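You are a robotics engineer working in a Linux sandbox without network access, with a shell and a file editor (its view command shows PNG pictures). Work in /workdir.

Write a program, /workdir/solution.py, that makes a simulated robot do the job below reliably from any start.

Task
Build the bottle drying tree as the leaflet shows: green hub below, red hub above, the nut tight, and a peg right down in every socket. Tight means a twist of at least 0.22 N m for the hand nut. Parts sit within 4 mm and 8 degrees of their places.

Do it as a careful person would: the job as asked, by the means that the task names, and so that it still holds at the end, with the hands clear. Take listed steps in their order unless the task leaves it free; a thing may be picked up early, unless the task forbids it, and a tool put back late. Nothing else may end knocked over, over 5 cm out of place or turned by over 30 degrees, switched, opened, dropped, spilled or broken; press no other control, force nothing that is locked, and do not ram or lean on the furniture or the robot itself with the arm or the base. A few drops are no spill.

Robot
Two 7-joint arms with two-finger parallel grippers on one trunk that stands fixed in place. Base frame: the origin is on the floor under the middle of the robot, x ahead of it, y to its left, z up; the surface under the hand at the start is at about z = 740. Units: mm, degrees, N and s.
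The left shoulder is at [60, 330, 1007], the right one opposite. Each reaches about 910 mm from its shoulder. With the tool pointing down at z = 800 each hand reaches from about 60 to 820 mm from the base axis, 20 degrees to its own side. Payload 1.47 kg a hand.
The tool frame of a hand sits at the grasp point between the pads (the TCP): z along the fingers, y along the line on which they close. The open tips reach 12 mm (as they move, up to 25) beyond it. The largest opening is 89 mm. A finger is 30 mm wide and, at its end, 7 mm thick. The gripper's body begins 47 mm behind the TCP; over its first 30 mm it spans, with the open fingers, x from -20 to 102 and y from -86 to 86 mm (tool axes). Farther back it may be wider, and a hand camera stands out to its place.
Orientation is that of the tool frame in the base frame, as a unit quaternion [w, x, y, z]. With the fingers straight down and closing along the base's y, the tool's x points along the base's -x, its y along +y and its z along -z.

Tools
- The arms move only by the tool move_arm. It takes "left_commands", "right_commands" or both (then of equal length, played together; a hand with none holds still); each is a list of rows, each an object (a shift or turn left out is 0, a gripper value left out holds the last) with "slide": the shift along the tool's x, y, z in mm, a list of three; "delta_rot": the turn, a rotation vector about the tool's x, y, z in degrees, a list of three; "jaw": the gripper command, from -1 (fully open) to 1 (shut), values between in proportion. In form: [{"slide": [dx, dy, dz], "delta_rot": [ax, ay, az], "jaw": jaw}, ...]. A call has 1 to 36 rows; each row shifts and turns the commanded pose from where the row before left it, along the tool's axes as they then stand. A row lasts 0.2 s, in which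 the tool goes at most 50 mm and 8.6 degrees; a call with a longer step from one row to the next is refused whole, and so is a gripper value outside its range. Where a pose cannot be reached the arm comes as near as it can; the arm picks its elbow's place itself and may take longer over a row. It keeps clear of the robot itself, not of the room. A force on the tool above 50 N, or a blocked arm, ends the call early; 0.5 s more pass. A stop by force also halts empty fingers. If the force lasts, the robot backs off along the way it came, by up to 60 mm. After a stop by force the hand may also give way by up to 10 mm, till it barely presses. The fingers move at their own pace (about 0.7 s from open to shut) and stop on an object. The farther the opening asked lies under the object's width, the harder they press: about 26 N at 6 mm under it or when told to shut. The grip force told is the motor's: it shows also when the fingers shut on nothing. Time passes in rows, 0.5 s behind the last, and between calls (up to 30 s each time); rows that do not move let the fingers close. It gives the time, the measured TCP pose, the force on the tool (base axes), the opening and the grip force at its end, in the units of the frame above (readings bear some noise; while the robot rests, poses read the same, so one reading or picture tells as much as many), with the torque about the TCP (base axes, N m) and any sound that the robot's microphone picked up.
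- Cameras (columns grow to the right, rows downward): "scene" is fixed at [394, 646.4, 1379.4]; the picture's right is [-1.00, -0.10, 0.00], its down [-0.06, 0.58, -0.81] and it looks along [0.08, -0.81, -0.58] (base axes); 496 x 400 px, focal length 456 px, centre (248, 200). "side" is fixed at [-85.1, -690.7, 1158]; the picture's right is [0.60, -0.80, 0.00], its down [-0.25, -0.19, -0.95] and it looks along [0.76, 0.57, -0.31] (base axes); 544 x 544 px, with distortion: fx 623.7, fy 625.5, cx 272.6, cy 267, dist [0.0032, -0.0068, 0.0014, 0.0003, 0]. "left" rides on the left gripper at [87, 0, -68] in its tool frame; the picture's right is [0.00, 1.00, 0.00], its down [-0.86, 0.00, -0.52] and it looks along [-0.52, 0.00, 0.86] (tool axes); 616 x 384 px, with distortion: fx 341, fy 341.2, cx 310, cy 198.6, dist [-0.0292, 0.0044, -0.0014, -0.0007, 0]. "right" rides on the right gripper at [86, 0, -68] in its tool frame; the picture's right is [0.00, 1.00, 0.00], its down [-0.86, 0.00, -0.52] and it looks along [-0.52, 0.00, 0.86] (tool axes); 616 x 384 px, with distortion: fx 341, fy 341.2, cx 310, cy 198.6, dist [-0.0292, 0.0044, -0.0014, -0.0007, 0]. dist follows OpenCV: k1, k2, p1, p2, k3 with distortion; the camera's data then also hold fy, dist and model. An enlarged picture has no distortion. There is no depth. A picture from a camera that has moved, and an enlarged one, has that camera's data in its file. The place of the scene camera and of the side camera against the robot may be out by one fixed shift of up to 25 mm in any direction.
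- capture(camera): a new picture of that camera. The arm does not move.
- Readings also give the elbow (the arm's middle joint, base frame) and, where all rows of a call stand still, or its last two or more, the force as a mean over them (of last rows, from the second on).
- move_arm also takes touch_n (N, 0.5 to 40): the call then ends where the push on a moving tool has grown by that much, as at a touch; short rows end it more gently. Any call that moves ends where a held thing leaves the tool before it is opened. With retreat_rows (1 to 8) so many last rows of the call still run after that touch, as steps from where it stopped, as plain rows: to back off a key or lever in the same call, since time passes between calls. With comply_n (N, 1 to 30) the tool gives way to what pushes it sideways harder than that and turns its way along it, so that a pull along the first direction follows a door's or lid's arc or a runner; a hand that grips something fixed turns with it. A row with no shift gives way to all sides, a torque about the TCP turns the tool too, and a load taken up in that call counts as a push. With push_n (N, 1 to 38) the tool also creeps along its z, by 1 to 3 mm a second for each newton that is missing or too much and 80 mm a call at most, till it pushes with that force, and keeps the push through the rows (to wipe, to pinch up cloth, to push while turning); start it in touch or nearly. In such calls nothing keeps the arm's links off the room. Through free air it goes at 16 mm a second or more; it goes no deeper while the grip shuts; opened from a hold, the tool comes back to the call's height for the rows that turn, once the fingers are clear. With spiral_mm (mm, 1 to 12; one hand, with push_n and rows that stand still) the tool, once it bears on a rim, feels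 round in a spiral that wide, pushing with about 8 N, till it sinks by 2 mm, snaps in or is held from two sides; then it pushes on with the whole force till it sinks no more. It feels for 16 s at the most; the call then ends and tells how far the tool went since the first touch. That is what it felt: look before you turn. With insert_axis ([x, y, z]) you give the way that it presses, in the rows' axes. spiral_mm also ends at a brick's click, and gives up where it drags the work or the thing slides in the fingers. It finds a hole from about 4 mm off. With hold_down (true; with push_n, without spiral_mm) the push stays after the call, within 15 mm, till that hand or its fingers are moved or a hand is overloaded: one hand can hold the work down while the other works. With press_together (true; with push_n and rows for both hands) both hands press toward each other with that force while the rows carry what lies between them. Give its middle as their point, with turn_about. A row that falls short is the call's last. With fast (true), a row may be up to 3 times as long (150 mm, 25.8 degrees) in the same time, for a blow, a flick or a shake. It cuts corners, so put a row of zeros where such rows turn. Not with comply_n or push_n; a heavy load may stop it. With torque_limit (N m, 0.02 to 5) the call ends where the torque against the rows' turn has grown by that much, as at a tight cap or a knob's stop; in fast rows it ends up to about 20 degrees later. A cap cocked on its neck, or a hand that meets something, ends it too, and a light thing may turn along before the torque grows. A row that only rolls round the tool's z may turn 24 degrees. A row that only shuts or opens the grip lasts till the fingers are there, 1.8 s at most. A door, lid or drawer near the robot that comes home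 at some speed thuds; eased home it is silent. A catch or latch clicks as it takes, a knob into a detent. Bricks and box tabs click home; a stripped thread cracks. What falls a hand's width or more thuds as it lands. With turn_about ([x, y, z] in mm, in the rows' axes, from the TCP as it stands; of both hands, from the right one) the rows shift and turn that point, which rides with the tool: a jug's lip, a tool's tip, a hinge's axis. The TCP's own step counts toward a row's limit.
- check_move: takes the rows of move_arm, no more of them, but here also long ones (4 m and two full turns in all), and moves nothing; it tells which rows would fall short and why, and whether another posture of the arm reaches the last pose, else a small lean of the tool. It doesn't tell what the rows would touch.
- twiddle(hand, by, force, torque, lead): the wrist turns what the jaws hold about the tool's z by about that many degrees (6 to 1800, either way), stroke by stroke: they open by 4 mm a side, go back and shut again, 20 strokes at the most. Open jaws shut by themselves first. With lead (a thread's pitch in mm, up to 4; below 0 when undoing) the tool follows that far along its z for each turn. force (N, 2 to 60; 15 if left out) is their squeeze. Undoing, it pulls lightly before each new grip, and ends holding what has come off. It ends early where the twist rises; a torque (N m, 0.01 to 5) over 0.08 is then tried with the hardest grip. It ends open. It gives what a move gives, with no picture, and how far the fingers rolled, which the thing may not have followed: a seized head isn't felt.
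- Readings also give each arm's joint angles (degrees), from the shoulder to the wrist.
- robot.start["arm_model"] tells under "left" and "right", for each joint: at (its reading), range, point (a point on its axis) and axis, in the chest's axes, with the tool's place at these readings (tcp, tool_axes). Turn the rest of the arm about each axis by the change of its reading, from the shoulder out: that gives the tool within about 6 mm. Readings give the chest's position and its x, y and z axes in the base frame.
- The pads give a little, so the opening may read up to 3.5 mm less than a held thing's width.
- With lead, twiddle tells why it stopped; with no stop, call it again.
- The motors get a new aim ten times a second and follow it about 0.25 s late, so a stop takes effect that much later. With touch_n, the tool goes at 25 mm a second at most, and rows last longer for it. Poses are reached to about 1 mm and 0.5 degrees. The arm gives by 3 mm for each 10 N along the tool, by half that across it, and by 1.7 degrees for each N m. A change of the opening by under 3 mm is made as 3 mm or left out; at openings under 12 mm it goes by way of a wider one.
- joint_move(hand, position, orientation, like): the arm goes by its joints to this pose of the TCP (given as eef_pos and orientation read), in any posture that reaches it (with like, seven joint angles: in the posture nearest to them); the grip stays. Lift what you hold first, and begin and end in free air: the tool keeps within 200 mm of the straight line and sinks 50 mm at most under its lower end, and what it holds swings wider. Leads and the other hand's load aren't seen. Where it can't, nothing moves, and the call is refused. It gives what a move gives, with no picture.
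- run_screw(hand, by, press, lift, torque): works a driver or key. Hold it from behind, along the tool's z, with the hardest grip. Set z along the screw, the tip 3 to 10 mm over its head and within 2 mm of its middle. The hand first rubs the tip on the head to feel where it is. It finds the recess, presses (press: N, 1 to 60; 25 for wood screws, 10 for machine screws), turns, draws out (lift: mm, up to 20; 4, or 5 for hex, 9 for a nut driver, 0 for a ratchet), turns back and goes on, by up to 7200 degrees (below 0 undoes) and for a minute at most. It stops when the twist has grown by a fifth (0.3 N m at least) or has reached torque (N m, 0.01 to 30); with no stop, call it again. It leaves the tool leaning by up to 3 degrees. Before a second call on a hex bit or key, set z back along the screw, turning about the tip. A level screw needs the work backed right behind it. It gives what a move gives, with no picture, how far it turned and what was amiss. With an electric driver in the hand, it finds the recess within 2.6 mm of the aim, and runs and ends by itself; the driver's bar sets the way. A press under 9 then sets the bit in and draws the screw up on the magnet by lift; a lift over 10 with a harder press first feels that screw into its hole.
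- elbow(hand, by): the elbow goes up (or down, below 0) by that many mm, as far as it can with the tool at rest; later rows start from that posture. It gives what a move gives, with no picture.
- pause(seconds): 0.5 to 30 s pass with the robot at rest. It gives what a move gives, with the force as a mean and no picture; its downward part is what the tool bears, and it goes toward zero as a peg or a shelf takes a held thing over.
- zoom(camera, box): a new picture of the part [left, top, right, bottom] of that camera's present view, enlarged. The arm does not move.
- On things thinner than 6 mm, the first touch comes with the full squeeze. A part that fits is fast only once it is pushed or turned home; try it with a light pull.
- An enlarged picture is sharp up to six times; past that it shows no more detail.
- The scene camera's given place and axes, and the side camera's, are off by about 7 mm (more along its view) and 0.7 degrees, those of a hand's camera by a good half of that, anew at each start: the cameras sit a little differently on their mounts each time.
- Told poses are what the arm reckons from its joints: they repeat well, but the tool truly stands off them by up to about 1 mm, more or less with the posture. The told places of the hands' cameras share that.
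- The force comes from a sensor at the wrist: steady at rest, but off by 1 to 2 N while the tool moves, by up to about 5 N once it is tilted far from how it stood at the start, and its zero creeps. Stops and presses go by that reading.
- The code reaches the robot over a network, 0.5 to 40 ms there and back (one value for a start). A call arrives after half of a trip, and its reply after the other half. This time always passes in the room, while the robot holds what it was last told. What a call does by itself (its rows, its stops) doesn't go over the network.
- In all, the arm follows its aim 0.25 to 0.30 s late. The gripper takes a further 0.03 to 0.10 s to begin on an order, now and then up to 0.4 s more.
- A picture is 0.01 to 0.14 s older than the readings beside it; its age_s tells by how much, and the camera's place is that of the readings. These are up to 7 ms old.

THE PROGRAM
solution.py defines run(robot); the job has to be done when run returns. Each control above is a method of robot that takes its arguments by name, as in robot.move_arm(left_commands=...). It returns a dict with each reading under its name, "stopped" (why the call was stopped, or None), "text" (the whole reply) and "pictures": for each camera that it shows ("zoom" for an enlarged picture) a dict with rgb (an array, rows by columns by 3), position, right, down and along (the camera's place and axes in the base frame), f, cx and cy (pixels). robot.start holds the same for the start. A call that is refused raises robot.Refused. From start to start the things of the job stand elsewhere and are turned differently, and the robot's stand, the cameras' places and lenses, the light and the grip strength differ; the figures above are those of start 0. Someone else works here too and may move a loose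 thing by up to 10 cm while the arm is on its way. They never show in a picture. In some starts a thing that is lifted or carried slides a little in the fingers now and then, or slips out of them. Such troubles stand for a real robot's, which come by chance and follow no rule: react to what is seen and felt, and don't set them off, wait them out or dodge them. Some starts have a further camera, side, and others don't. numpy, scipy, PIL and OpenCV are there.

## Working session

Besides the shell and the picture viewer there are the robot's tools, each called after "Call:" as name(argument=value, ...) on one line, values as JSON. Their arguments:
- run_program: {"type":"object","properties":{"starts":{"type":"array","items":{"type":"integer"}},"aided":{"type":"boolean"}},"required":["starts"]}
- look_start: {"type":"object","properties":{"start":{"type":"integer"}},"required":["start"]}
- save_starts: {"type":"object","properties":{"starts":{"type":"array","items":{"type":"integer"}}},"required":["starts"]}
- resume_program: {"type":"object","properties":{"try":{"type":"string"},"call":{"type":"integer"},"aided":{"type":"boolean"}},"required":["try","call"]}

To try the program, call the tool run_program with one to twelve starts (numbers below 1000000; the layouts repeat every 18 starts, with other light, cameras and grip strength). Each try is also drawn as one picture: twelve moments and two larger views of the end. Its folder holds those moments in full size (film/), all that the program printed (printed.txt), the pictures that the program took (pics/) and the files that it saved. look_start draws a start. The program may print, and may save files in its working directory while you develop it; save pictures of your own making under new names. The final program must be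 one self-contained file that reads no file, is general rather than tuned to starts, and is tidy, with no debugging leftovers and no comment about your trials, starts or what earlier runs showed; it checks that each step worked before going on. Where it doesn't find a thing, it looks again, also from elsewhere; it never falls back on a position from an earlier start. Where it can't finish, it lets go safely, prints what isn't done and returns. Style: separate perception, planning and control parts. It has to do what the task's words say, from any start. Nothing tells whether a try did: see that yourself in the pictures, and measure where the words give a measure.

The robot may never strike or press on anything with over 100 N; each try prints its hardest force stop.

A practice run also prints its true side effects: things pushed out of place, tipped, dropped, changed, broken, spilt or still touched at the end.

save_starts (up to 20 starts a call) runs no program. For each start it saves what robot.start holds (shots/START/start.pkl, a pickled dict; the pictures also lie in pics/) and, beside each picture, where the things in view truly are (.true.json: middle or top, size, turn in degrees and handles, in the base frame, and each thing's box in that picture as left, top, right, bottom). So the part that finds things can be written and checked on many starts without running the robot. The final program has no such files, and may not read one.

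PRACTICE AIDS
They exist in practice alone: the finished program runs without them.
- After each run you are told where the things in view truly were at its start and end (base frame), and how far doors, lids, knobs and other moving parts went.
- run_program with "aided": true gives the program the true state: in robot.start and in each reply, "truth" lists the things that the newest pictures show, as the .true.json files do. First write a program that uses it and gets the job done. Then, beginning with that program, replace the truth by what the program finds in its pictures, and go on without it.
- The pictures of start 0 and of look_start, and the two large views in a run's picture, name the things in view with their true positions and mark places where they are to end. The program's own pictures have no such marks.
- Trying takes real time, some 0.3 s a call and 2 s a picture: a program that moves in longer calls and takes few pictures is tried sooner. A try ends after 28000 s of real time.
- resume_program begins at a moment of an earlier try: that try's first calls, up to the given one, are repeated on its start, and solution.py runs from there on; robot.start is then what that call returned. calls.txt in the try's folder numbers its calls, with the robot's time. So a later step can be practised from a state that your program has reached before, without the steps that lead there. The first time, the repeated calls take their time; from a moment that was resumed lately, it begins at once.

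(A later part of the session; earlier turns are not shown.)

```bash
cd /workdir && wc -l src/*.py && cat src/00_head.py src/10_parts.py src/40_plan.py
```

```text
   209 src/00_head.py
   221 src/10_parts.py
   242 src/20_fit.py
   128 src/30_find.py
    95 src/35_bench.py
   203 src/40_plan.py
   153 src/45_errands.py
   172 src/50_control.py
   128 src/55_crew.py
   215 src/60_scout.py
   165 src/70_hands.py
   161 src/80_task.py
  2092 total
"""Builds the bottle drying tree: green hub, spacer, red hub, hand nut, then the eight pegs.

Units are mm, degrees and N. Poses are 4 x 4 matrices, in the base frame unless named otherwise.
"""
import itertools
import math
from contextlib import contextmanager, suppress
from dataclasses import dataclass, field

import cv2
import numpy as np
from scipy.optimize import least_squares, linear_sum_assignment
from scipy.spatial.transform import Rotation

# ======================================================================================
# Geometry
# ======================================================================================

X, Y, Z = np.eye(3)


def unit(v):
    v = np.asarray(v, float)
    return v / np.maximum(np.linalg.norm(v, axis=-1, keepdims=True), 1e-12)


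def length(v):
    return np.linalg.norm(v, axis=-1)


def frame(axes=np.eye(3), origin=(0, 0, 0)):
    """Pose(s) from rotation matrices and origins."""
    axes, origin = np.asarray(axes, float), np.asarray(origin, float)
    pose = np.zeros(np.broadcast_shapes(axes.shape[:-2], origin.shape[:-1]) + (4, 4))
    pose[..., :3, :3], pose[..., :3, 3], pose[..., 3, 3] = axes, origin, 1
    return pose


def shift(v):
    return frame(origin=v)


def turn(vector):
    """Pose(s) that turn by rotation vectors."""
    return frame(Rotation.from_rotvec(np.asarray(vector, float), degrees=True).as_matrix())


def spin(axis, angle):
    return turn(np.multiply.outer(angle, axis))


def turn_of(pose):
    return Rotation.from_matrix(pose[..., :3, :3]).as_rotvec(degrees=True)


def nudge(six):
    """Pose(s) from shifts and rotation vectors."""
    return shift(six[..., :3]) @ turn(six[..., 3:])


def inverse(pose):
    back = np.swapaxes(pose[..., :3, :3], -1, -2)
    return frame(back, -(back @ pose[..., :3, 3, None])[..., 0])


def rotate(pose, vectors):
    return np.asarray(vectors, float) @ np.swapaxes(pose[..., :3, :3], -1, -2)


def place(pose, points):
    origin = pose[..., :3, 3]
    return rotate(pose, points) + (origin if np.ndim(points) == 1 else origin[..., None, :])


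def frame_along(axis, origin=(0, 0, 0)):
    """A pose whose z is the axis and whose y is level."""
    z = unit(axis)
    y = unit(np.cross(Z, z)) if abs(z[2]) < 0.9999 else unit(np.cross(z, X))
    return frame(np.array([np.cross(y, z), y, z]).T, origin)


def upright(x, y, z, yaw=0.0):
    return shift([x, y, z]) @ spin(Z, yaw)


def yaw_of(pose):
    return math.degrees(math.atan2(pose[1, 0], pose[0, 0]))


def angle_between(a, b):
    return np.degrees(np.arccos(np.clip(np.sum(unit(a) * unit(b), -1), -1, 1)))


def wrap(angle, period=360.0):
    return (angle + period / 2) % period - period / 2


def grid(*values):
    """All combinations of the values, one flat array for each argument."""
    return [g.ravel() for g in np.meshgrid(*values, indexing="ij")]


def circle(radius, z=0.0, count=48):
    a = np.linspace(0, 2 * np.pi, count, endpoint=False)
    return np.c_[radius * np.cos(a), radius * np.sin(a), np.full(count, z)]


class Rod:
    """A solid cylinder along the z of its pose."""

    def __init__(self, radius, low, high, pose=np.eye(4)):
        self.radius, self.low, self.high, self.pose = radius, low, high, pose

    def hides(self, points, eye, grow):
        back = inverse(self.pose)
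        p = place(back, points)
        d = place(back, eye) - p + 1e-9
        a, b = np.sum(d[:, :2] ** 2, 1), np.sum(p[:, :2] * d[:, :2], 1)
        root = b * b - a * (np.sum(p[:, :2] ** 2, 1) - (self.radius + grow) ** 2)
        half = np.sqrt(np.maximum(root, 0))
        ends = (np.array([[self.low - grow], [self.high + grow]]) - p[:, 2]) / d[:, 2]
        enter = np.maximum(np.maximum((-b - half) / a, ends.min(0)), 0)
        leave = np.minimum(np.minimum((-b + half) / a, ends.max(0)), 1)
        return (root > 0) & (enter < leave)

    def sides(self, eye, count):
        """Points and directions of the two lines that bound the rod as seen from the eye."""
        e = place(inverse(self.pose), eye)
        spread = math.acos(min(1.0, self.radius / max(length(e[:2]), 1e-6)))
        a, z = grid(math.atan2(e[1], e[0]) + np.array([-spread, spread]),
                    np.linspace(self.low + 1, self.high - 1, count))
        points = np.c_[self.radius * np.cos(a), self.radius * np.sin(a), z]
        return place(self.pose, points), np.tile(self.pose[:3, 2], (len(a), 1))


class Box:
    """A solid box between two corners."""

    def __init__(self, low, high):
        self.low, self.high = np.minimum(low, high) * 1.0, np.maximum(low, high) * 1.0

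    def hides(self, points, eye, grow):
        d = eye - points + 1e-9
        a, b = (self.low - grow - points) / d, (self.high + grow - points) / d
        return np.maximum(np.minimum(a, b).max(1), 0) < np.minimum(np.maximum(a, b).min(1), 1)

    def corners(self):
        return np.transpose(grid(*np.transpose([self.low, self.high])))


class Shape:
    """The edges that a thing shows in a picture, and the solids that hide edges.

    A rounded edge is given by the core of its rounding, with a bulge from there to its surface.
    A shoulder is a circle round the z axis that shows only where it stands against the background.
    """

    def __init__(self):
        self.points, self.directions, self.bulges = np.zeros((3, 0, 3))
        self.solids, self.outlined, self.shoulders = [], [], []

    def edge(self, points, directions, bulges=0.0):
        self.points = np.vstack([self.points, points])
        self.bulges = np.vstack([self.bulges, np.broadcast_to(bulges, points.shape)])
        self.directions = np.vstack([self.directions, unit(np.broadcast_to(directions, points.shape))])

    def line(self, a, b, count):
        self.edge(np.linspace(a, b, count + 2)[1:-1], np.subtract(b, a))

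    def curve(self, points, bulges=0.0):
        self.edge(points, np.roll(points, -1, 0) - np.roll(points, 1, 0), bulges)

    def ring(self, radius, z, count=48, pose=np.eye(4)):
        self.curve(place(pose, circle(radius, z, count)))

    def rectangle(self, half_x, half_y, z, count):
        corners = [(half_x, half_y, z), (-half_x, half_y, z), (-half_x, -half_y, z), (half_x, -half_y, z)]
        for i in range(4):
            self.line(corners[i - 1], corners[i], count)

    def rod(self, radius, low, high, count=16, pose=np.eye(4)):
        self.solids.append(Rod(radius, low, high, pose))
        if count:
            self.outlined.append((self.solids[-1], count))

    def box(self, half_x, half_y, low, high, upright_count, top_count):
        self.solids.append(Box([-half_x, -half_y, low], [half_x, half_y, high]))
        self.rectangle(half_x, half_y, high, top_count)
        for x, y in zip(*grid([-half_x, half_x], [-half_y, half_y])):
            self.line((x, y, low), (x, y, high), upright_count)

    def outline(self, eye):
        """Points and directions of all edges, for an eye given in the shape's own frame."""
        across, radii = unit(np.cross(self.directions, eye - self.points)), length(self.bulges)[:, None]
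        reach = np.sum(across * self.bulges, 1, keepdims=True)
        points = self.points + self.bulges + across * (np.clip(math.sqrt(2) * reach, -radii, radii) - reach)
        pieces = [(points, self.directions)] + [rod.sides(eye, n) for rod, n in self.outlined]
        for points in self.shoulders:
            points = points[~self.hides(points, 2 * points - eye, -0.05)]
            pieces.append((points, unit(np.cross(Z, points))))
        return np.vstack([p for p, _ in pieces]), np.vstack([d for _, d in pieces])

    def hides(self, points, eye, grow):
        hidden = np.zeros(len(points), bool)
        for solid in self.solids:
            hidden |= solid.hides(points, eye, grow)
        return hidden


# ======================================================================================
# The parts and the hand. A part's frame sits in the middle of its underside, z up.
# ======================================================================================

TABLE_Z = 740.0
COLLAR_Z, SHOULDER_Z, STUD_Z = 34.0, 192.5, 207.0
HUB_HEIGHT, SPACER_HEIGHT, NUT_HEIGHT, PEG_LENGTH = 60.0, 40.0, 23.0, 120.0
HALF_BORE, HALF_POST, THREAD_PITCH = 6.35, 5.85, 1.25
SOCKET_DEPTH, HOLE_DEPTH = 27.0, 25.0
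BLOCK_HOLES = [shift([x, y, 5.0]) for x, y in zip(*grid([-25.0, 25.0], [-40.0, 40.0]))]
SEAT_Z = {"green hub": COLLAR_Z, "spacer": COLLAR_Z + HUB_HEIGHT,
          "red hub": COLLAR_Z + HUB_HEIGHT + SPACER_HEIGHT, "nut": COLLAR_Z + 2 * HUB_HEIGHT + SPACER_HEIGHT}


@dataclass(eq=False)
class Kind:
    """What is known of a kind of part.

    balls (x, y, z, radius) stand for it in collision checks; period is the least turn that leaves it
    looking the same; patch is the colour, radius and height of the patch that it makes seen from above.
    """
    name: str
    shape: Shape
    balls: np.ndarray
    period: float = 360.0
    width: float = 0.0
    height: float = 0.0
    patch: tuple = ()
    mouths: list = field(default_factory=list)


def balls_at(centres, radius):
    return np.c_[np.atleast_2d(centres), np.full(len(np.atleast_2d(centres)), radius)]


def column(radius, low, high, count, pose=np.eye(4)):
    return balls_at(place(pose, np.outer(np.linspace(low, high, count), Z)), radius)


def make_hub(colour, first_socket):
    mouths = [spin(Z, first_socket + 90 * i) @ shift([37.5, 0, 34.5]) @ spin(Y, 42.0) for i in range(4)]
    shape, balls = Shape(), [column(16, 8, 52, 4)]
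    shape.rod(16, 0, HUB_HEIGHT)
    for end in (0, HUB_HEIGHT):
        shape.ring(16, end)
        shape.rectangle(HALF_BORE, HALF_BORE, end, 8)
    for mouth in mouths:
        shape.rod(9.75, -30, 0, 10, mouth)
        shape.rod(9.75, -36, -29, 0, mouth)
        shape.ring(9.75, 0, 24, mouth)
        shape.ring(7.5, 0, 20, mouth)
        balls += [column(10, -22, -8, 3, mouth), balls_at(place(mouth, circle(7.5, -2.5, 6)), 3.5)]
    return Kind(f"{colour} hub", shape, np.vstack(balls), 90, 32.0, HUB_HEIGHT, (colour, 32, 30), mouths)


def make_spacer():
    shape = Shape()
    shape.rod(15, 0, SPACER_HEIGHT, 20)
    for end in (0, SPACER_HEIGHT):
        shape.ring(15, end)
        shape.rectangle(HALF_BORE, HALF_BORE, end, 10)
    return Kind("spacer", shape, column(15.5, 8, 32, 3), 90, 30.0, SPACER_HEIGHT, ("white", 17, 20))


def make_nut():
    shape = Shape()
    lobes = 17.18 + 1.37 * np.cos(6 * np.linspace(0, 2 * np.pi, 96, endpoint=False))
    for z, outward in ((6.33, -1), (19.03, 1)):
        shape.curve(circle(lobes, z, 96), 1.33 * unit(circle(1, outward, 96)))
    for radius, z in ((13, 20.36), (10.4, 0), (4.1, 0)):
        shape.ring(radius, z, 24)
    for radius, low, high in ((10.4, 0, 6), (16.9, 5.3, 20.06), (12.7, 20, 22.5)):
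        shape.rod(radius, low, high, 0)
    for i in range(6):
        shape.rod(4.5, 5.5, 19.86, 0, spin(Z, 60 * i) @ shift([15.2, 0, 0]))
    return Kind("nut", shape, balls_at(circle(8, 12, 6), 12), 60, 39.0, NUT_HEIGHT, ("black", 18, 14))


def make_peg():
    shape = Shape()
    for radius, inset, count in ((5.55, 2.8, 20), (4.75, 1.4, 0), (3.95, 0, 0)):
        shape.rod(radius, inset, PEG_LENGTH - inset, count)
    for end in (0, PEG_LENGTH):
        shape.ring(3.95, end, 24)
        shape.shoulders.append(circle(5.55, abs(end - 2.8), 36))
    return Kind("peg", shape, column(6, 5, PEG_LENGTH - 5, 12), 360, 11.2, PEG_LENGTH, ("tan", 56, 12))


def make_block():
    shape = Shape()
    shape.box(45, 60, 0, 30, 6, 24)
    shape.rectangle(45, 60, 0, 12)
    for hole in BLOCK_HOLES:
        shape.ring(6.7, HOLE_DEPTH, 12, hole)
    centres = np.transpose(grid(np.linspace(-32, 32, 4), np.linspace(-47, 47, 5), [16]))
    return Kind("block", shape, balls_at(centres, 18), 180, 90.0, 30.0, ("wood", 56, 20))


def make_post():
    """Its frame is on the shoulder between the square shank and the threaded stud."""
    shape, stud = Shape(), STUD_Z - SHOULDER_Z
    shape.box(HALF_POST, HALF_POST, COLLAR_Z - SHOULDER_Z, 0, 70, 8)
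    shape.rod(4, 0, stud - 2, 8)
    shape.ring(3, stud, 16)
    return Kind("post", shape, np.vstack([column(8.5, -14, -4, 2), column(4.5, 3.5, stud - 4, 2)]), 90, 12.0)


def make_dish():
    shape = Shape()
    shape.ring(104.3, 30.2, 120)
    shape.ring(100.3, 28.4, 120)
    shape.ring(54, 8.3, 60)
    shape.ring(54, 18.9, 60)
    shape.rod(54, 8.3, 18.9, 0)
    rings = [(101, 26, 72, 6), (96, 12, 36, 9), (72, -11, 24, 20), (45, 9, 24, 11), (28, 4, 10, 16)]
    balls = [balls_at(circle(radius, z, count), size) for radius, z, count, size in rings]
    balls += [column(20, 16, 16, 1), column(8.5, 40, 170, 18)]
    return Kind("dish", shape, np.vstack(balls), 90, 210.0, STUD_Z, ("grey", 102, 26))


LEAFLET_WIDTH, LEAFLET_TOP = 420.0, np.array([139.0, 0, 265.0])


def make_leaflet():
    """Its frame is in the middle of its foot edge; it leans back along x."""
    across, up = grid(np.linspace(-0.5, 0.5, 15), np.linspace(0, 1, 12))
    sheet = np.outer(across, LEAFLET_WIDTH * Y) + np.outer(up, LEAFLET_TOP)
    shape, corner = Shape(), LEAFLET_WIDTH / 2 * Y
    shape.line(-corner + 2 * Z, corner + 2 * Z, 40)
    for side in (-corner, corner):
        shape.line(side, side + LEAFLET_TOP, 30)
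    return Kind("leaflet", shape, balls_at(sheet + [10, 0, -7], 25))


GREEN_HUB, RED_HUB = make_hub("green", 45), make_hub("red", 0)
SPACER, NUT, PEG, BLOCK = make_spacer(), make_nut(), make_peg(), make_block()
DISH, POST, LEAFLET = make_dish(), make_post(), make_leaflet()
COMES_WITH = {DISH: [(POST, shift(SHOULDER_Z * Z))], BLOCK: [(PEG, hole) for hole in BLOCK_HOLES]}


def end_for_end(kind):
    return shift(kind.height * Z) @ spin(Y, 180)


class Thing:
    """A part, and where it is believed to be: in the base frame, or riding on a holder.

    One that is astray may lie any way up, somewhere round that place.
    """

    def __init__(self, kind, local, holder=None):
        self.kind, self.local, self.holder, self.astray = kind, local, holder, False

    @property
    def pose(self):
        return self.local if self.holder is None else self.holder.pose @ self.local

    @property
    def middle(self):
        return place(self.pose, self.kind.height / 2 * Z)

    @property
    def tumbled(self):
        """Whether it lies loose in any other way than upright on the table."""
        return self.holder is None and bool(self.local[2, 2] < 0.998 or self.local[2, 3] > TABLE_Z + 4)

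    def put(self, pose, holder=None):
        self.local, self.holder = (pose if holder is None else inverse(holder.pose) @ pose), holder

    def balls(self, pose=None):
        return np.c_[place(self.pose if pose is None else pose, self.kind.balls[:, :3]), self.kind.balls[:, 3]]


class Seat(Thing):
    """Where a part is to go. It comes in along the seat's z, and is in free air from depth mm above it.

    lie is the pose of the seated part in the seat's frame.
    """

    def __init__(self, kind, local, holder=None, depth=0.0, lie=np.eye(4)):
        super().__init__(kind, local, holder)
        self.depth, self.lie = depth, lie

    def height_of(self, part):
        return (inverse(self.pose) @ part.pose @ inverse(self.lie))[2, 3]

    def tool_for(self, part, height):
        """The tool pose that puts a held part so high over the seat."""
        return self.pose @ shift(height * Z) @ self.lie @ inverse(part.local)


FULL_OPENING = 89.0
FINGERS_DOWN = frame(np.diag([-1.0, 1.0, -1.0]))


def tip_reach(opening):
    """How far the finger tips stand out beyond the TCP."""
    return math.sqrt(53 ** 2 - (opening / 2 - 10) ** 2) - 28


def finger_boxes(opening):
    """Pad, back and knuckle of the finger on the tool's +y side."""
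    gap, tip = opening / 2, tip_reach(opening)
    return [Box([-15, gap, tip - 41], [15, gap + 7, tip]), Box([-8.5, gap, tip - 41], [8.5, gap + 14, tip - 10]),
            Box([-14, gap + 1, -47], [14, gap + 17, tip - 38])]


def hand_boxes(opening):
    """The hand's +y half; all but the finger are padded."""
    body = [([-7, opening / 2, -90], [7, 57 + 0.34 * opening, tip_reach(opening) - 52]),
            ([-23, 0, -80], [32, 52, -47]), ([-38, 0, -185], [38, 56, -80]), ([-57, 0, -120], [-33, 17, -84]),
            ([74, 0, -101], [110, 14, -66]), ([35, 0, -130], [85, 6, -88])]
    return finger_boxes(opening) + [Box(np.subtract(low, 2), np.add(high, 2)) for low, high in body]


def fingers_shape(opening):
    shape, boxes = Shape(), finger_boxes(opening)
    shape.solids = [Box(box.low * [1, side, 1], box.high * [1, side, 1]) for box in boxes for side in (1, -1)]
    return shape


# ======================================================================================
# Planning: postures, clearances, routes and paths
# ======================================================================================

EASY_POSTURE = np.array([0, -20, 0, 120, 0, 80, 0.0])
MARGIN = 1.2


class Kinematics:
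    """One arm's joints; every method works on many postures at once."""

    def __init__(self, model, chest):
        self.at = np.array(model["at"], float)
        self.points, self.axes = place(chest, model["point"]), unit(rotate(chest, model["axis"]))
        self.tool = chest @ frame(Rotation.from_matrix(np.transpose(model["tool_axes"])).as_matrix(), model["tcp"])
        low, high = np.transpose(model["range"])
        self.low = np.maximum(low + 12, [-140, -100, -130, 28, -150, -70, -180])
        self.high = np.minimum(high - 12, [140, 100, 130, 162, 150, 135, 180])
        self.shoulder = self.points[0]

    def forward(self, joints):
        """Tool poses, and a point on and the direction of each joint's axis."""
        angles = np.radians(np.atleast_2d(joints) - self.at)[..., None, None]
        axes, origin = np.tile(np.eye(3), (len(angles), 1, 1)), np.zeros((len(angles), 3))
        points, directions = [], []
        for i in range(7):
            points.append(axes @ self.points[i] + origin)
            directions.append(axes @ self.axes[i])
            cross = np.cross(np.eye(3), self.axes[i])
            axes = axes @ (np.eye(3) + np.sin(angles[:, i]) * cross + (1 - np.cos(angles[:, i])) * (cross @ cross))
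            origin = points[-1] - axes @ self.points[i]
        return frame(axes, origin) @ self.tool, np.stack(points, 1), np.stack(directions, 1)

    def slopes(self, joints):
        tools, points, directions = self.forward(joints)
        return tools, np.concatenate([np.cross(directions, tools[:, None, :3, 3] - points) / 300, directions], 2)

    def solve(self, targets, joints, rounds=30):
        """Postures near the given ones that reach the targets, and which of them do."""
        joints, active = np.array(joints, float), np.arange(len(targets))
        for _ in range(rounds):
            tools, slopes = self.slopes(joints[active])
            error = np.c_[(targets[active, :3, 3] - tools[:, :3, 3]) / 300,
                          np.radians(turn_of(targets[active] @ inverse(tools)))]
            short = np.abs(error).max(1) > 1e-3
            active, error, slopes = active[short], error[short], slopes[short]
            if not len(active):
                break
            stiffness = np.swapaxes(slopes, 1, 2) @ slopes + 2e-3 * np.eye(6)
            step = np.degrees(slopes @ np.linalg.solve(stiffness, error[..., None]))[..., 0]
            joints[active] += step * np.minimum(1, 20 / (np.abs(step[:, :6]).max(1, keepdims=True) + 1e-9))
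            joints[:, :6] = np.clip(joints[:, :6], self.low[:6], self.high[:6])
        return joints, ~np.isin(np.arange(len(targets)), active)

    def first_guess(self, targets, swivel):
        wrists = place(targets, [0, 0, -250.0]) - self.shoulder
        joints = np.tile(EASY_POSTURE, (len(targets), 1))
        joints[:, 0] = np.sign(self.axes[0, 2]) * np.degrees(np.arctan2(wrists[:, 1], wrists[:, 0])) - swivel
        joints[:, 1:3] = 10, swivel
        tools, _, directions = self.forward(joints)
        rest = inverse(tools) @ targets
        roll = np.degrees(np.arctan2(rest[:, 1, 0] - rest[:, 0, 1], rest[:, 0, 0] + rest[:, 1, 1]))
        joints[:, 6] = roll * np.sign(np.sum(directions[:, 6] * tools[:, :3, 2], 1))
        return joints

    def strain(self, joints):
        """Grows toward joint limits, a stretched arm, a twisted posture and a wrist on the other arm's side."""
        room = np.minimum(joints - self.low, self.high - joints)
        weakest = np.linalg.svd(self.slopes(joints)[1], compute_uv=False)[:, -1]
        across = np.minimum(0, self.forward(joints)[1][:, 4, 1] / self.shoulder[1])
        return (np.sum(np.maximum(0, 1 - room / 25) ** 2, 1) + 2 * np.maximum(0, 1 - weakest / 0.25) ** 2
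                + (joints[:, 2] / 120) ** 2 + (joints[:, 4] / 150) ** 2 + 2 * across ** 2
                + np.where(room.min(1) < 0, np.inf, 0))

    def link_balls(self, joints):
        """Centres of balls along the arm, from the flange to the shoulder, and their radii."""
        tools, points, directions = self.forward(joints)
        wrist, elbow = points[:, 4], points[:, 3]
        forearm = directions[:, 4] * np.sum((elbow - wrist) * directions[:, 4], 1, keepdims=True)
        centres = [place(tools, [0, 0, -200.0]), place(tools, [0, 0, -255.0]), wrist, wrist + 0.2 * forearm,
                   wrist + 0.4 * forearm, wrist + 0.6 * forearm, (wrist + 0.6 * forearm + elbow) / 2, elbow,
                   (2 * elbow + points[:, 0]) / 3, (elbow + 2 * points[:, 0]) / 3]
        return tools, np.stack(centres, 1), np.array([50, 55, 65, 60, 55, 60, 75, 80, 70, 70.0])


def distances(points, balls):
    """Distances from points (any leading shape) to the nearest of the balls."""
    if not len(balls):
        return np.full(points.shape[:-1], np.inf)
    flat, centres = points.reshape(-1, 3), balls[:, :3]
    squares = np.sum(flat ** 2, 1)[:, None] - 2 * flat @ centres.T + np.sum(centres ** 2, 1)
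    return (np.sqrt(np.maximum(squares, 0)) - balls[:, 3]).min(1).reshape(points.shape[:-1])


class Obstacles:
    """What an arm has to keep clear of: balls, planes (normal, offset) and its own foot."""

    def __init__(self, balls, planes=(), foot=np.zeros((0, 4))):
        self.balls, self.planes, self.foot = balls, list(planes), foot

    def above_planes(self, points):
        heights = [points @ normal - offset for normal, offset in self.planes]
        return np.min(heights + [np.full(points.shape[:-1], np.inf)], 0)

    def ball_clearance(self, centres, radii):
        return (np.minimum(distances(centres, self.balls), self.above_planes(centres)) - radii).min(-1)

    def hand_clearance(self, tools, opening):
        """The hand's distance from everything at each tool pose; it is exact up to 50 mm."""
        boxes, balls = hand_boxes(opening), np.vstack([self.balls, self.foot])
        corners = np.vstack([box.corners() * [1, side, 1] for box in boxes for side in (1, -1)])
        clearance = np.minimum(self.above_planes(place(tools, corners)).min(1), 50.0)
        hopeful = np.flatnonzero(clearance > -5)
        local = place(inverse(tools[hopeful]), balls[:, :3])
        local[..., 1] = np.abs(local[..., 1])
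        outside = np.maximum(corners.min(0) - local, local - corners.max(0)).max(2) - balls[:, 3]
        which, near = np.nonzero(outside < 50)
        local = local[which, near]
        gaps = [length(np.maximum(0, np.maximum(box.low - local, local - box.high))) for box in boxes]
        np.minimum.at(clearance, hopeful[which], np.min(gaps, 0) - balls[near, 3])
        return clearance

    def clearance(self, kinematics, joints, opening, load=None):
        """Clearance of arm, hand and load (balls in the tool's frame) in each posture."""
        tools, centres, radii = kinematics.link_balls(joints)
        hand = place(tools, [[0, 0, 0], [90, 0, -85], [0, 0, -100.0]])
        folded = length(hand[:, :, None] - centres[:, None, 4:]).min((1, 2)) - 110
        gaps = [self.hand_clearance(tools, opening), self.ball_clearance(centres, radii + 10), folded,
                (distances(centres[:, :4], self.foot) - radii[:4]).min(1)]
        if load is not None:
            carried = place(tools, load[:, :3])
            gaps += [self.ball_clearance(carried, load[:, 3]), (distances(carried, self.foot) - load[:, 3]).min(1)]
        return np.min(gaps, 0)


def rate_routes(kinematics, routes, opening, obstacles, load=None, margin=MARGIN):
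    """Costs of routes (any array of lists of tool poses) and the posture in which to enter each.

    A route is entered from free air at its first pose, with the load; its last pose is the tightest.
    """
    costs, entries = np.full(routes.shape[:-3], np.inf), np.zeros(routes.shape[:-3] + (7,))
    routes = routes.reshape((-1,) + routes.shape[-3:])
    chosen = np.flatnonzero(length(place(routes, [0, 0, -250.0]) - kinematics.shoulder).max(1) < 735)
    chosen = chosen[obstacles.hand_clearance(routes[chosen, -1], opening) > margin]
    if not len(chosen):
        return costs, entries
    joints = np.vstack([kinematics.first_guess(routes[chosen, -1], swivel) for swivel in (0, -55, 55)])
    chosen = np.tile(chosen, 3)
    worst = np.zeros(len(chosen))
    for stop in reversed(range(routes.shape[1])):
        joints, reached = kinematics.solve(routes[chosen, stop], joints)
        if stop == routes.shape[1] - 1:
            joints[:, 6] = wrap(joints[:, 6])
        clearance = obstacles.clearance(kinematics, joints, opening, None if stop else load)
        worst = np.maximum(worst, kinematics.strain(joints) + 1.5 * np.maximum(0, 1 - clearance / 15) ** 2)
        keep = reached & np.isfinite(worst) & (clearance > (margin if stop else 5 * margin))
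        chosen, joints, worst = chosen[keep], joints[keep], worst[keep]
        if not len(chosen):
            break
    for i in np.argsort(-worst):
        costs.flat[chosen[i]], entries.reshape(-1, 7)[chosen[i]] = worst[i], joints[i]
    return costs, entries


def joint_paths(kinematics, start, goal, opening, obstacles, load=None):
    """Yields lists of postures that lead from start to goal through free air.

    Branches grow from both ends, mostly upward, until two of them can be joined.
    """
    ends = np.array([start, goal])
    end_points = kinematics.forward(ends)[0][:, :3, 3]
    end_gaps = obstacles.clearance(kinematics, ends, opening, load)

    def clear(joints):
        away = length(kinematics.forward(joints)[0][:, None, :3, 3] - end_points)
        needed = np.minimum(30, (np.minimum(end_gaps, 20) - 3 + 0.12 * away).min(1))
        return obstacles.clearance(kinematics, joints, opening, load) >= needed

    def free(a, b):
        steps = np.linspace(a, b, 5 + int(np.abs((b - a) * [1, 1, 1, 1, 0.7, 0.7, 0.3]).sum() / 3))
        return clear(steps[2::5]).all() and clear(steps).all()

    def shoots(branches, aim):
        stems = [branches[i] for i in random.integers(len(branches), size=20)]
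        tips = np.array([stem[-1] for stem in stems])
        sizes = random.choice([0.3, 1.0], (20, 1))
        tips += sizes * (aim - tips) * random.uniform(-0.4, 0.5, (20, 1)).clip(0)
        tools = shift(sizes * random.uniform([-160, -160, -20], [120, 160, 260], (20, 3))) @ kinematics.forward(tips)[0]
        tools[:, 2, 3] = np.minimum(tools[:, 2, 3], TABLE_Z + 450)
        tips = np.clip(kinematics.solve(tools, tips, 10)[0], kinematics.low, kinematics.high)
        return [stem + [tip] for stem, tip, ok in zip(stems, tips, clear(tips)) if ok and free(stem[-1], tip)]

    random, outward, inward = np.random.default_rng(0), [[start]], [[goal]]
    for _ in range(14):
        pairs = list(itertools.product(outward, inward))
        pairs = [pairs[i] for i in random.permutation(len(pairs))[:60]]
        for out, back in sorted(pairs, key=lambda pair: length(np.diff(pair[0] + pair[1][::-1], axis=0)).sum()):
            if free(out[-1], back[-1]):
                yield out[1:] + back[::-1]
        outward += shoots(outward, goal)
        inward += shoots(inward, start)
```

```bash
cd /workdir && cat src/45_errands.py src/50_control.py src/55_crew.py
```

```text
# ======================================================================================
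# Planning: grips, and which arm takes which part where
# ======================================================================================


def grips(height, azimuths, tilts, pads=((0, 10),)):
    """Holds, which are tool poses in a part's frame: a point (x, z) of the pads lies on the part's axis at height.

    A positive tilt raises the camera's side of the hand.
    """
    azimuths, tilts = grid(azimuths, tilts)
    aims = shift(height * Z) @ spin(Z, azimuths) @ FINGERS_DOWN @ spin(Y, tilts)
    return np.vstack([aims @ shift([-x, 0, -z]) for x, z in pads])


def rolls(kind):
    """Evenly spread turns about a part's axis that all differ; a round part has only one."""
    return np.arange(0, kind.period % 360 or 1, 15.0)


def tipped(tip, azimuths):
    """Turns that tip a part over, toward and away from each of the azimuths."""
    tips, azimuths = grid([tip, -tip], azimuths)
    return spin(Y, tips) @ spin(Z, -azimuths)


# For fitting, the post has to pass the gripper's body, the nut has to turn about the tool's z,
# and a peg must not hide its own tip from the camera.
QUARTER, ALL_ROUND = np.arange(0, 90, 22.5), np.arange(0, 360, 20.0)
FITTING_GRIPS = {GREEN_HUB: grips(58, QUARTER, [-42, -48]), SPACER: grips(31, QUARTER, [-36, -44]),
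                 RED_HUB: grips(57, QUARTER, [0, -15, -30, -45]), NUT: grips(14, [0], [0], [(0, 14)]),
                 PEG: grips(98, [0], [-45, -30, -15, 0, 15, 30, 65])}
# Only the end or a corner of the pads gets round a peg that lies flat.
FALLEN_PEG_GRIPS = np.vstack([FITTING_GRIPS[PEG], grips(85, [0], [-90, 90], [(0, 21.3)]),
                              grips(100, [0], [-60, -45, -30], [(12.5, 22.3)]),
                              grips(85, [0], [55, 70], [(-12.5, 22.1)])])
# Where on its axis a part may be gripped only to shift it, and how it can rest on its way to standing upright.
GRIP_HEIGHTS = {GREEN_HUB: (48, 57), RED_HUB: (48, 57), SPACER: (14, 35), NUT: (8, 17), PEG: (50, 112)}
RESTS = {GREEN_HUB: [tipped(57, [0, 90])], RED_HUB: [tipped(57, [45])], SPACER: [tipped(90, rolls(SPACER))],
         NUT: [tipped(90, rolls(NUT)), tipped(180, [0])], PEG: [tipped(90, [0])]}
LOOK_DISTANCE, LEAVE_DISTANCE, LIFT, HOVER = 80.0, 60.0, 60.0, 18.0


def twins(kind):
    """The turns about its own axis that leave a part looking the same."""
    return spin(Z, ALL_ROUND if kind is PEG else np.arange(0, 360, kind.period))


def likenesses(part):
    """The twins, and for a fallen part whose ends are alike also those turned end for end."""
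    reversible = part.tumbled and part.kind in (PEG, SPACER)
    return np.vstack([twins(part.kind)] + reversible * [end_for_end(part.kind) @ twins(part.kind)])


def backed_off(tools, distance):
    return tools @ shift(-distance * Z)


def width_in(kind, hold):
    return kind.height if abs(hold[2, 1]) > 0.7 else kind.width


def opening_for(kind, hold):
    return width_in(kind, hold) + (12 if kind is NUT else 18)


def awkwardness(holds):
    """Grows as a hold leans, and as the part's axis passes wide of the pads' middle."""
    return (angle_between(holds[:, :3, 2], -Z) / 100) ** 2 + (length(place(holds, 10 * Z)[:, :2]) / 12) ** 2


def shifting_grips(part, obstacles):
    """Yields sets of holds for which there is room round the part as it lies: by its sides, then by its ends."""
    kind, random, count = part.kind, np.random.default_rng(0), 80000 // len(likenesses(part))
    azimuths, tilts = spin(Z, random.choice(rolls(kind), count)), spin(Y, random.uniform(-180, 180, count))
    pads = np.c_[random.uniform(-12, 12, count), np.zeros(count), 22 - 12 * random.random(count) ** 2]
    heights = shift(np.outer(random.uniform(*GRIP_HEIGHTS[kind], count), Z))
    by_sides = heights @ azimuths @ FINGERS_DOWN @ tilts @ shift(-pads)
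    by_ends = shift(kind.height / 2 * Z) @ azimuths @ spin(X, 90) @ tilts @ shift(-1.35 * pads)
    for holds in [by_sides] + [by_ends] * (kind in (SPACER, NUT)):
        opening = opening_for(kind, holds[0])
        room = np.max([obstacles.hand_clearance(pose @ holds, opening) for pose in part.pose @ likenesses(part)], 0)
        if (room > MARGIN).any():
            yield holds[room > MARGIN][:300]


def way_out(part):
    return Z if part.holder is None else part.pose[:3, 2]


def pick_routes(part, holds):
    """Routes [hold, likeness]: look, come near, lift, grip."""
    tools = part.pose @ likenesses(part)[None] @ holds[:, None]
    lifted = shift(LIFT * way_out(part)) @ tools
    return np.stack([backed_off(tools, LOOK_DISTANCE), backed_off(tools, 30), lifted, tools], 2)


def put_routes(seat, holds):
    """Routes [hold, twin]: hover, half way in, leave, home."""
    tools = twins(seat.kind)[None] @ seat.lie @ holds[:, None]
    heights = (seat.depth + HOVER, seat.depth / 2, 0) if seat.holder else (HOVER, HOVER / 2, 4)
    above, half_way, home = (seat.pose @ shift(height * Z) @ tools for height in heights)
    return np.stack([above, half_way, backed_off(home, LEAVE_DISTANCE), home], 2)


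# The shut finger tips on a peg's end: flat, or with the edge that leads.
PRESSING_HOLDS = np.vstack([grips(PEG_LENGTH, ALL_ROUND, [tilt], [(-14.5 * np.sign(tilt), tip_reach(0))])
                            for tilt in (0, -25, 25, -50, 50, -70, 70)])


def press_routes(seat, gap):
    """Routes [hold]: stand off, come to within gap of the seated peg's end, press."""
    return np.stack([seat.pose @ shift(height * Z) @ PRESSING_HOLDS for height in (gap + 20, gap)], 1)


@dataclass
class Errand:
    """An arm takes a part by a hold that also serves to put it in a seat."""
    cost: float
    arm: object = None
    part: Thing = None
    hold: np.ndarray = None
    seat: Seat = None


def plan_errands(arms, obstacles_for, parts, seats, holds, failed):
    """The cheapest errand for each seat (rows) and part (columns).

    obstacles_for(arm, without) gives obstacles. Holds cost more each time that they were used in a failed errand.
    """
    table = [[Errand(np.inf) for _ in parts] for _ in seats]
    opening = opening_for(parts[0].kind, holds[0])
    for arm in arms:
        dislike = awkwardness(holds) + sum((holds == e.hold).all((1, 2)) for e in failed if e.arm is arm)
        picks = [rate_routes(arm.kinematics, pick_routes(part, holds), opening, obstacles_for(arm, []))[0].min(1)
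                 for part in parts]
        usable = np.flatnonzero(np.isfinite(picks).any(0))
        for row, seat in zip(table, seats if len(usable) else []):
            puts = rate_routes(arm.kinematics, put_routes(seat, holds[usable]), opening,
                               obstacles_for(arm, parts if len(parts) == 1 else []))[0].min(1)
            for i, part in enumerate(parts):
                costs = (picks[i] + dislike)[usable] + puts + length(part.middle - arm.kinematics.shoulder) / 1000
                if costs.min() < row[i].cost:
                    row[i] = Errand(costs.min(), arm, part, holds[usable[costs.argmin()]], seat)
    return table


def share_out(table):
    """Errands for as many seats as can be served, each with a part of its own, at the least cost in all."""
    rows, columns = linear_sum_assignment([[min(errand.cost, 100.0) for errand in row] for row in table])
    return [table[i][j] for i, j in zip(rows, columns) if table[i][j].arm]


# ======================================================================================
# Control: one arm's motions and pictures
# ======================================================================================


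class Setback(Exception):
    """A step did not work out; the message tells what was seen or felt."""


class NoWay(Setback):
    """A move could not be planned, or the robot would not make it."""


class Link:
    """The robot, with its newest readings."""

    def __init__(self, robot):
        self.robot, self.readings = robot, robot.start

    def call(self, control, **arguments):
        try:
            reply = getattr(self.robot, control)(**arguments)
        except self.robot.Refused as refusal:
            raise NoWay(f"{control} was refused: {refusal}") from refusal
        if "left_eef_pos" in reply:
            self.readings = reply
        return reply


def rows_between(start, goal, step, degrees=6.0):
    """Rows of move_arm for a straight way."""
    way, twist = goal[:3, 3] - start[:3, 3], turn_of(inverse(start) @ goal)
    count = max(1, math.ceil(max(length(way) / step, length(twist) / degrees)))
    return [{"slide": rotate(inverse(start @ turn(twist * i / count)), way / count).tolist(),
             "delta_rot": (twist / count).tolist()} for i in range(count)]


STILL = {"slide": [0, 0, 0]}
MM_PER_NEWTON = 0.2


class Arm:
    """An arm with its gripper and camera; mount is the camera's pose in the tool's frame."""

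    def __init__(self, link, side):
        self.link, self.side = link, side
        start = link.robot.start
        chest = frame(np.transpose(start["chest axes"]), start["chest position"])
        self.kinematics = Kinematics(start["arm_model"][side], chest)
        self.rest()
        picture = link.call("capture", camera=side)["pictures"][side]
        axes = Rotation.from_matrix(np.transpose([picture[axis] for axis in ("right", "down", "along")])).as_matrix()
        self.mount = inverse(self.pose) @ frame(axes, picture["position"])
        self.lens = View(picture, self.mount)

    def reading(self, name):
        return np.array(self.link.readings[f"{self.side}_{name}"], float)

    @property
    def pose(self):
        return frame(Rotation.from_quat(np.roll(self.reading("orientation"), -1)).as_matrix(), self.reading("eef_pos"))

    @property
    def joints(self):
        return self.reading("joint angles")

    @property
    def opening(self):
        return float(self.reading("opening"))

    def holds(self, part):
        """Whether the fingers press on something as wide as the part that rides on this arm."""
        return abs(self.opening - width_in(part.kind, inverse(part.local))) < 7 and self.reading("finger_force") > 5

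    def rest(self):
        """Lets the arm come to rest; gives the force on the tool."""
        self.link.call("pause", seconds=0.5)
        return self.reading("mean force")

    def run_rows(self, rows, **options):
        """Gives the reason why the arm stopped early, or None."""
        for first in range(0, len(rows), 36):
            reply = self.link.call("move_arm", **{f"{self.side}_commands": rows[first:first + 36]}, **options)
            if reply["stopped"]:
                return reply["stopped"]
        return None

    def line_to(self, goal, step=20.0, **options):
        return self.run_rows(rows_between(self.pose, goal, step), **options)

    def feel_to(self, goal, limit=6.0):
        """Goes straight to the goal by a way that ought to be free, and stops at a touch."""
        start = self.pose
        stopped = self.line_to(goal, 5.0, touch_n=limit)
        if stopped and length(self.pose[:3, 3] - goal[:3, 3]) > 2.5:
            if "force" in stopped:
                self.line_to(start, 5.0)
            raise Setback(stopped)

    def settle_on(self, goal, step=15.0, within=0.4):
        """Goes straight to the goal through free air and trims what the arm falls short by."""
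        for _ in range(4):
            stopped = self.run_rows(rows_between(self.pose, goal, step) + [STILL])
            rest = inverse(self.pose) @ goal
            miss = max(length(rest[:3, 3]), length(turn_of(rest)))
            if stopped or miss < within:
                break
        if stopped or miss > 2.0:
            raise Setback(f"the {self.side} hand stayed {miss:.1f} off its aim ({stopped})")

    def swing_to(self, joints):
        """Goes to a posture by the joints, in pieces short enough to keep to the planned way."""
        start = self.joints
        pieces = math.ceil(np.max(np.abs(joints - start) / [50, 50, 70, 50, 70, 70, 170]) + 1e-6)
        for posture in np.linspace(start, joints, pieces + 1)[1:]:
            tool = self.kinematics.forward(posture)[0][0]
            reply = self.link.call("joint_move", hand=self.side, position=tool[:3, 3].tolist(), like=posture.tolist(),
                                   orientation=np.roll(Rotation.from_matrix(tool[:3, :3]).as_quat(), 1).tolist())
            if reply["stopped"]:
                raise Setback(f"the {self.side} arm was stopped: {reply['stopped']}")

    def twiddle(self, angle, torque, lead):
        return self.link.call("twiddle", hand=self.side, by=angle, force=25, torque=torque, lead=lead)["stopped"]

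    def twist_felt(self, count):
        """The torque against a turn about the tool's z, as a mean of so many readings."""
        moments = []
        for _ in range(count):
            self.rest()
            moments.append(self.reading("moment"))
        return -np.mean(moments, 0) @ self.pose[:3, 2]

    def tighten(self, torque, push):
        """Winds the wrist back, grips, pushes and turns bit by bit, up to that torque; gives the most felt."""
        rolled = self.joints[6] * np.sign(self.kinematics.axes[6] @ self.kinematics.tool[:3, 2])
        self.line_to(self.pose @ spin(Z, min(0.0, 50 - rolled)))
        idle_twist, idle, felt, most = self.twist_felt(12), self.rest(), [0.0, 0.0], 0.0
        self.shut()
        while most < torque and len(felt) < 28:
            give = MM_PER_NEWTON / 2 * rotate(inverse(self.pose), self.rest() - idle) * [1, 1, 0]
            self.run_rows([{"slide": give.tolist(), "delta_rot": [0, 0, 2.2]}], push_n=push, hold_down=True)
            felt.append(self.twist_felt(4) - idle_twist)
            most = max(most, np.mean(felt[-3:]))
        return most

    def open_to(self, opening):
        self.run_rows([{"jaw": float(np.clip(1 - 2 * opening / FULL_OPENING, -1, 1))}])

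    def shut(self):
        self.open_to(0.0)

    def view_from(self, picture):
        return View(picture, self.pose @ self.mount, [(fingers_shape(self.opening), self.pose)])

    def look(self):
        return self.view_from(self.link.call("capture", camera=self.side)["pictures"][self.side])

    def sees(self, points):
        """The share of the points that the camera has in its picture."""
        return self.lens.contains(self.lens.project(points, self.pose @ self.mount)[0]).mean()

    def zoom_on(self, points, border=8.0):
        """An enlarged view of the points, with a border (mm) round them."""
        pixels, depths = self.lens.project(points, self.pose @ self.mount)
        border, size = border * self.lens.f / np.median(depths), self.lens.size
        low, high = np.clip(pixels.min(0) - border, 0, size), np.clip(pixels.max(0) + border, 0, size)
        half = size / 2 * np.clip(np.max((high - low) / size), 1 / 6, 0.95)
        middle = np.clip((low + high) / 2, half, size - half)
        box = np.r_[middle - half, middle + half].round(1).tolist()
        return self.view_from(self.link.call("zoom", camera=self.side, box=box)["pictures"]["zoom"])


LOOKOUT_Z = TABLE_Z + 390
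LOOKOUTS = [(320, 400, 0), (420, 190, 0), (280, 180, -20), (400, 430, 20), (410, 300, -25)]


class Crew:
    """Both arms at the bench; takes them from place to place through free air."""

    def __init__(self, robot, bench):
        link = Link(robot)
        self.arms, self.bench = [Arm(link, "left"), Arm(link, "right")], bench

    def other(self, arm):
        return self.arms[arm is self.arms[0]]

    def held_by(self, arm):
        return next(iter(self.bench.riding_on(arm)), None)

    def has_dropped(self, arm):
        return self.held_by(arm) and not arm.holds(self.held_by(arm))

    def note_losses(self):
        for arm in filter(self.held_by, self.arms):
            arm.rest()
            if self.has_dropped(arm):
                self.bench.lose(self.held_by(arm))

    def load(self, arm):
        part = self.held_by(arm)
        return part and part.balls(part.local)

    def obstacles(self, arm, without=()):
        other = self.other(arm)
        _, centres, radii = other.kinematics.link_balls(other.joints)
        balls = [self.bench.balls([*without, self.held_by(arm)]), np.c_[centres[0], radii],
                 balls_at(place(other.pose, [20, 0, -70.0]), 110)]
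        return Obstacles(np.vstack(balls), self.bench.planes(), column(70, -260, 0, 5, shift(arm.kinematics.shoulder)))

    def travel(self, arm, posture):
        for refused in range(4):
            paths = joint_paths(arm.kinematics, arm.joints, posture, arm.opening, self.obstacles(arm), self.load(arm))
            path = next(itertools.islice(paths, refused, None), None)
            if path is None:
                return False
            try:
                for step in path:
                    arm.swing_to(step)
            except NoWay:
                continue
            arm.rest()
            return True
        return False

    def rate(self, arm, routes, opening):
        """Less room is asked for here than in planning ahead, so that a slightly different grip spoils no plan."""
        return rate_routes(arm.kinematics, routes, opening, self.obstacles(arm), self.load(arm), margin=0.0)

    def enter(self, arm, routes, opening, extra_cost=0.0):
        """Takes the arm to the first pose of the best of the routes; gives that route's number."""
        costs, postures = self.rate(arm, routes, opening)
        costs = costs + extra_cost + length(postures - arm.joints) / 800
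        for best in np.argsort(costs)[:3]:
            if np.isfinite(costs[best]) and self.travel(arm, postures[best]):
                return best
        raise NoWay(f"there is no clear way for the {arm.side} arm")

    def handiest(self, arm, seats):
        """The seat to which the arm can best take what it holds, or None."""
        self.stand_back()
        part = self.held_by(arm)
        hold = inverse(part.local)
        costs = [self.rate(arm, put_routes(seat, hold[None]), opening_for(part.kind, hold))[0].min() for seat in seats]
        return seats[np.argmin(costs)] if np.isfinite(costs).any() else None

    def leeway(self, arm):
        """The two tool poses, up to 28 mm to either side, that the hand is free to go to."""
        tools = arm.pose @ shift(np.outer(np.linspace(-28, 28, 9), Y))
        joints, reached = arm.kinematics.solve(tools, np.tile(arm.joints, (9, 1)))
        room = self.obstacles(arm).clearance(arm.kinematics, joints, arm.opening, self.load(arm))
        free = reached & (room > min(room[4] - 1, 7))
        return [tools[4 + side * np.cumprod(free[4 + side::side]).sum()] for side in (-1, 1)]

    def go_to_lookout(self, arm, number=0):
        """The first lookout is also where an arm waits, clear of the work and of the other arm."""
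        (x, y, yaw), side = LOOKOUTS[number], np.sign(arm.kinematics.shoulder[1])
        tool = upright(x, side * y, LOOKOUT_Z, side * yaw) @ FINGERS_DOWN
        if length(arm.pose[:3, 3] - tool[:3, 3]) > 15 or length(turn_of(inverse(tool) @ arm.pose)) > 5:
            self.enter(arm, tool[None, None], arm.opening)
        if not self.held_by(arm) and arm.opening < FULL_OPENING - 5:
            arm.open_to(FULL_OPENING)

    def stand_back(self):
        for arm in sorted(self.arms, key=lambda arm: -arm.pose[1, 3] * arm.kinematics.shoulder[1]):
            self.go_to_lookout(arm)

    def lookouts(self):
        """Takes the cameras to ever more places high over the table; yields the arm each time."""
        self.stand_back()
        for number, arm in itertools.product(range(len(LOOKOUTS)), self.arms):
            with suppress(NoWay):
                self.go_to_lookout(arm, number)
            yield arm

    def viewpoints(self, point, ranges, slants, arms=None, across=np.zeros(3)):
        """Aims a camera at the point from each range in turn, each time from another side; yields its arm.

        slants are the angles from the upright to choose from; across is a direction not to look along.
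        """
        azimuths, slants = grid(ALL_ROUND, slants)
        aims = shift(point) @ spin(Z, azimuths) @ spin(X, 180 - slants)
        sight_lines = place(aims, np.outer(np.arange(60, min(ranges), 15), -Z))
        in_the_way = np.maximum(0, 1 - distances(sight_lines, self.bench.balls()).min(1) / 25)
        costs = 4 * (aims[:, :3, 2] @ across) ** 2 + 4 * in_the_way
        for distance in ranges:
            arm, chosen = self.aim(arms or self.arms, aims @ shift(-distance * Z), costs)
            if arm:
                costs += 6 * np.exp(-length(turn_of(inverse(aims[chosen]) @ aims)) / 45)
                yield arm

    def aim(self, arms, cameras, costs):
        """Brings the nearest camera that can get there to one of those poses; gives its arm and the pose's number."""
        middle = cameras[:, :3, 3].mean(0)
        for arm in sorted(arms, key=lambda arm: (bool(self.held_by(arm)), length(arm.pose[:3, 3] - middle))):
            with suppress(NoWay):
                self.go_to_lookout(self.other(arm))
                return arm, self.enter(arm, (cameras @ inverse(arm.mount))[:, None], arm.opening, costs)
        return None, None
```

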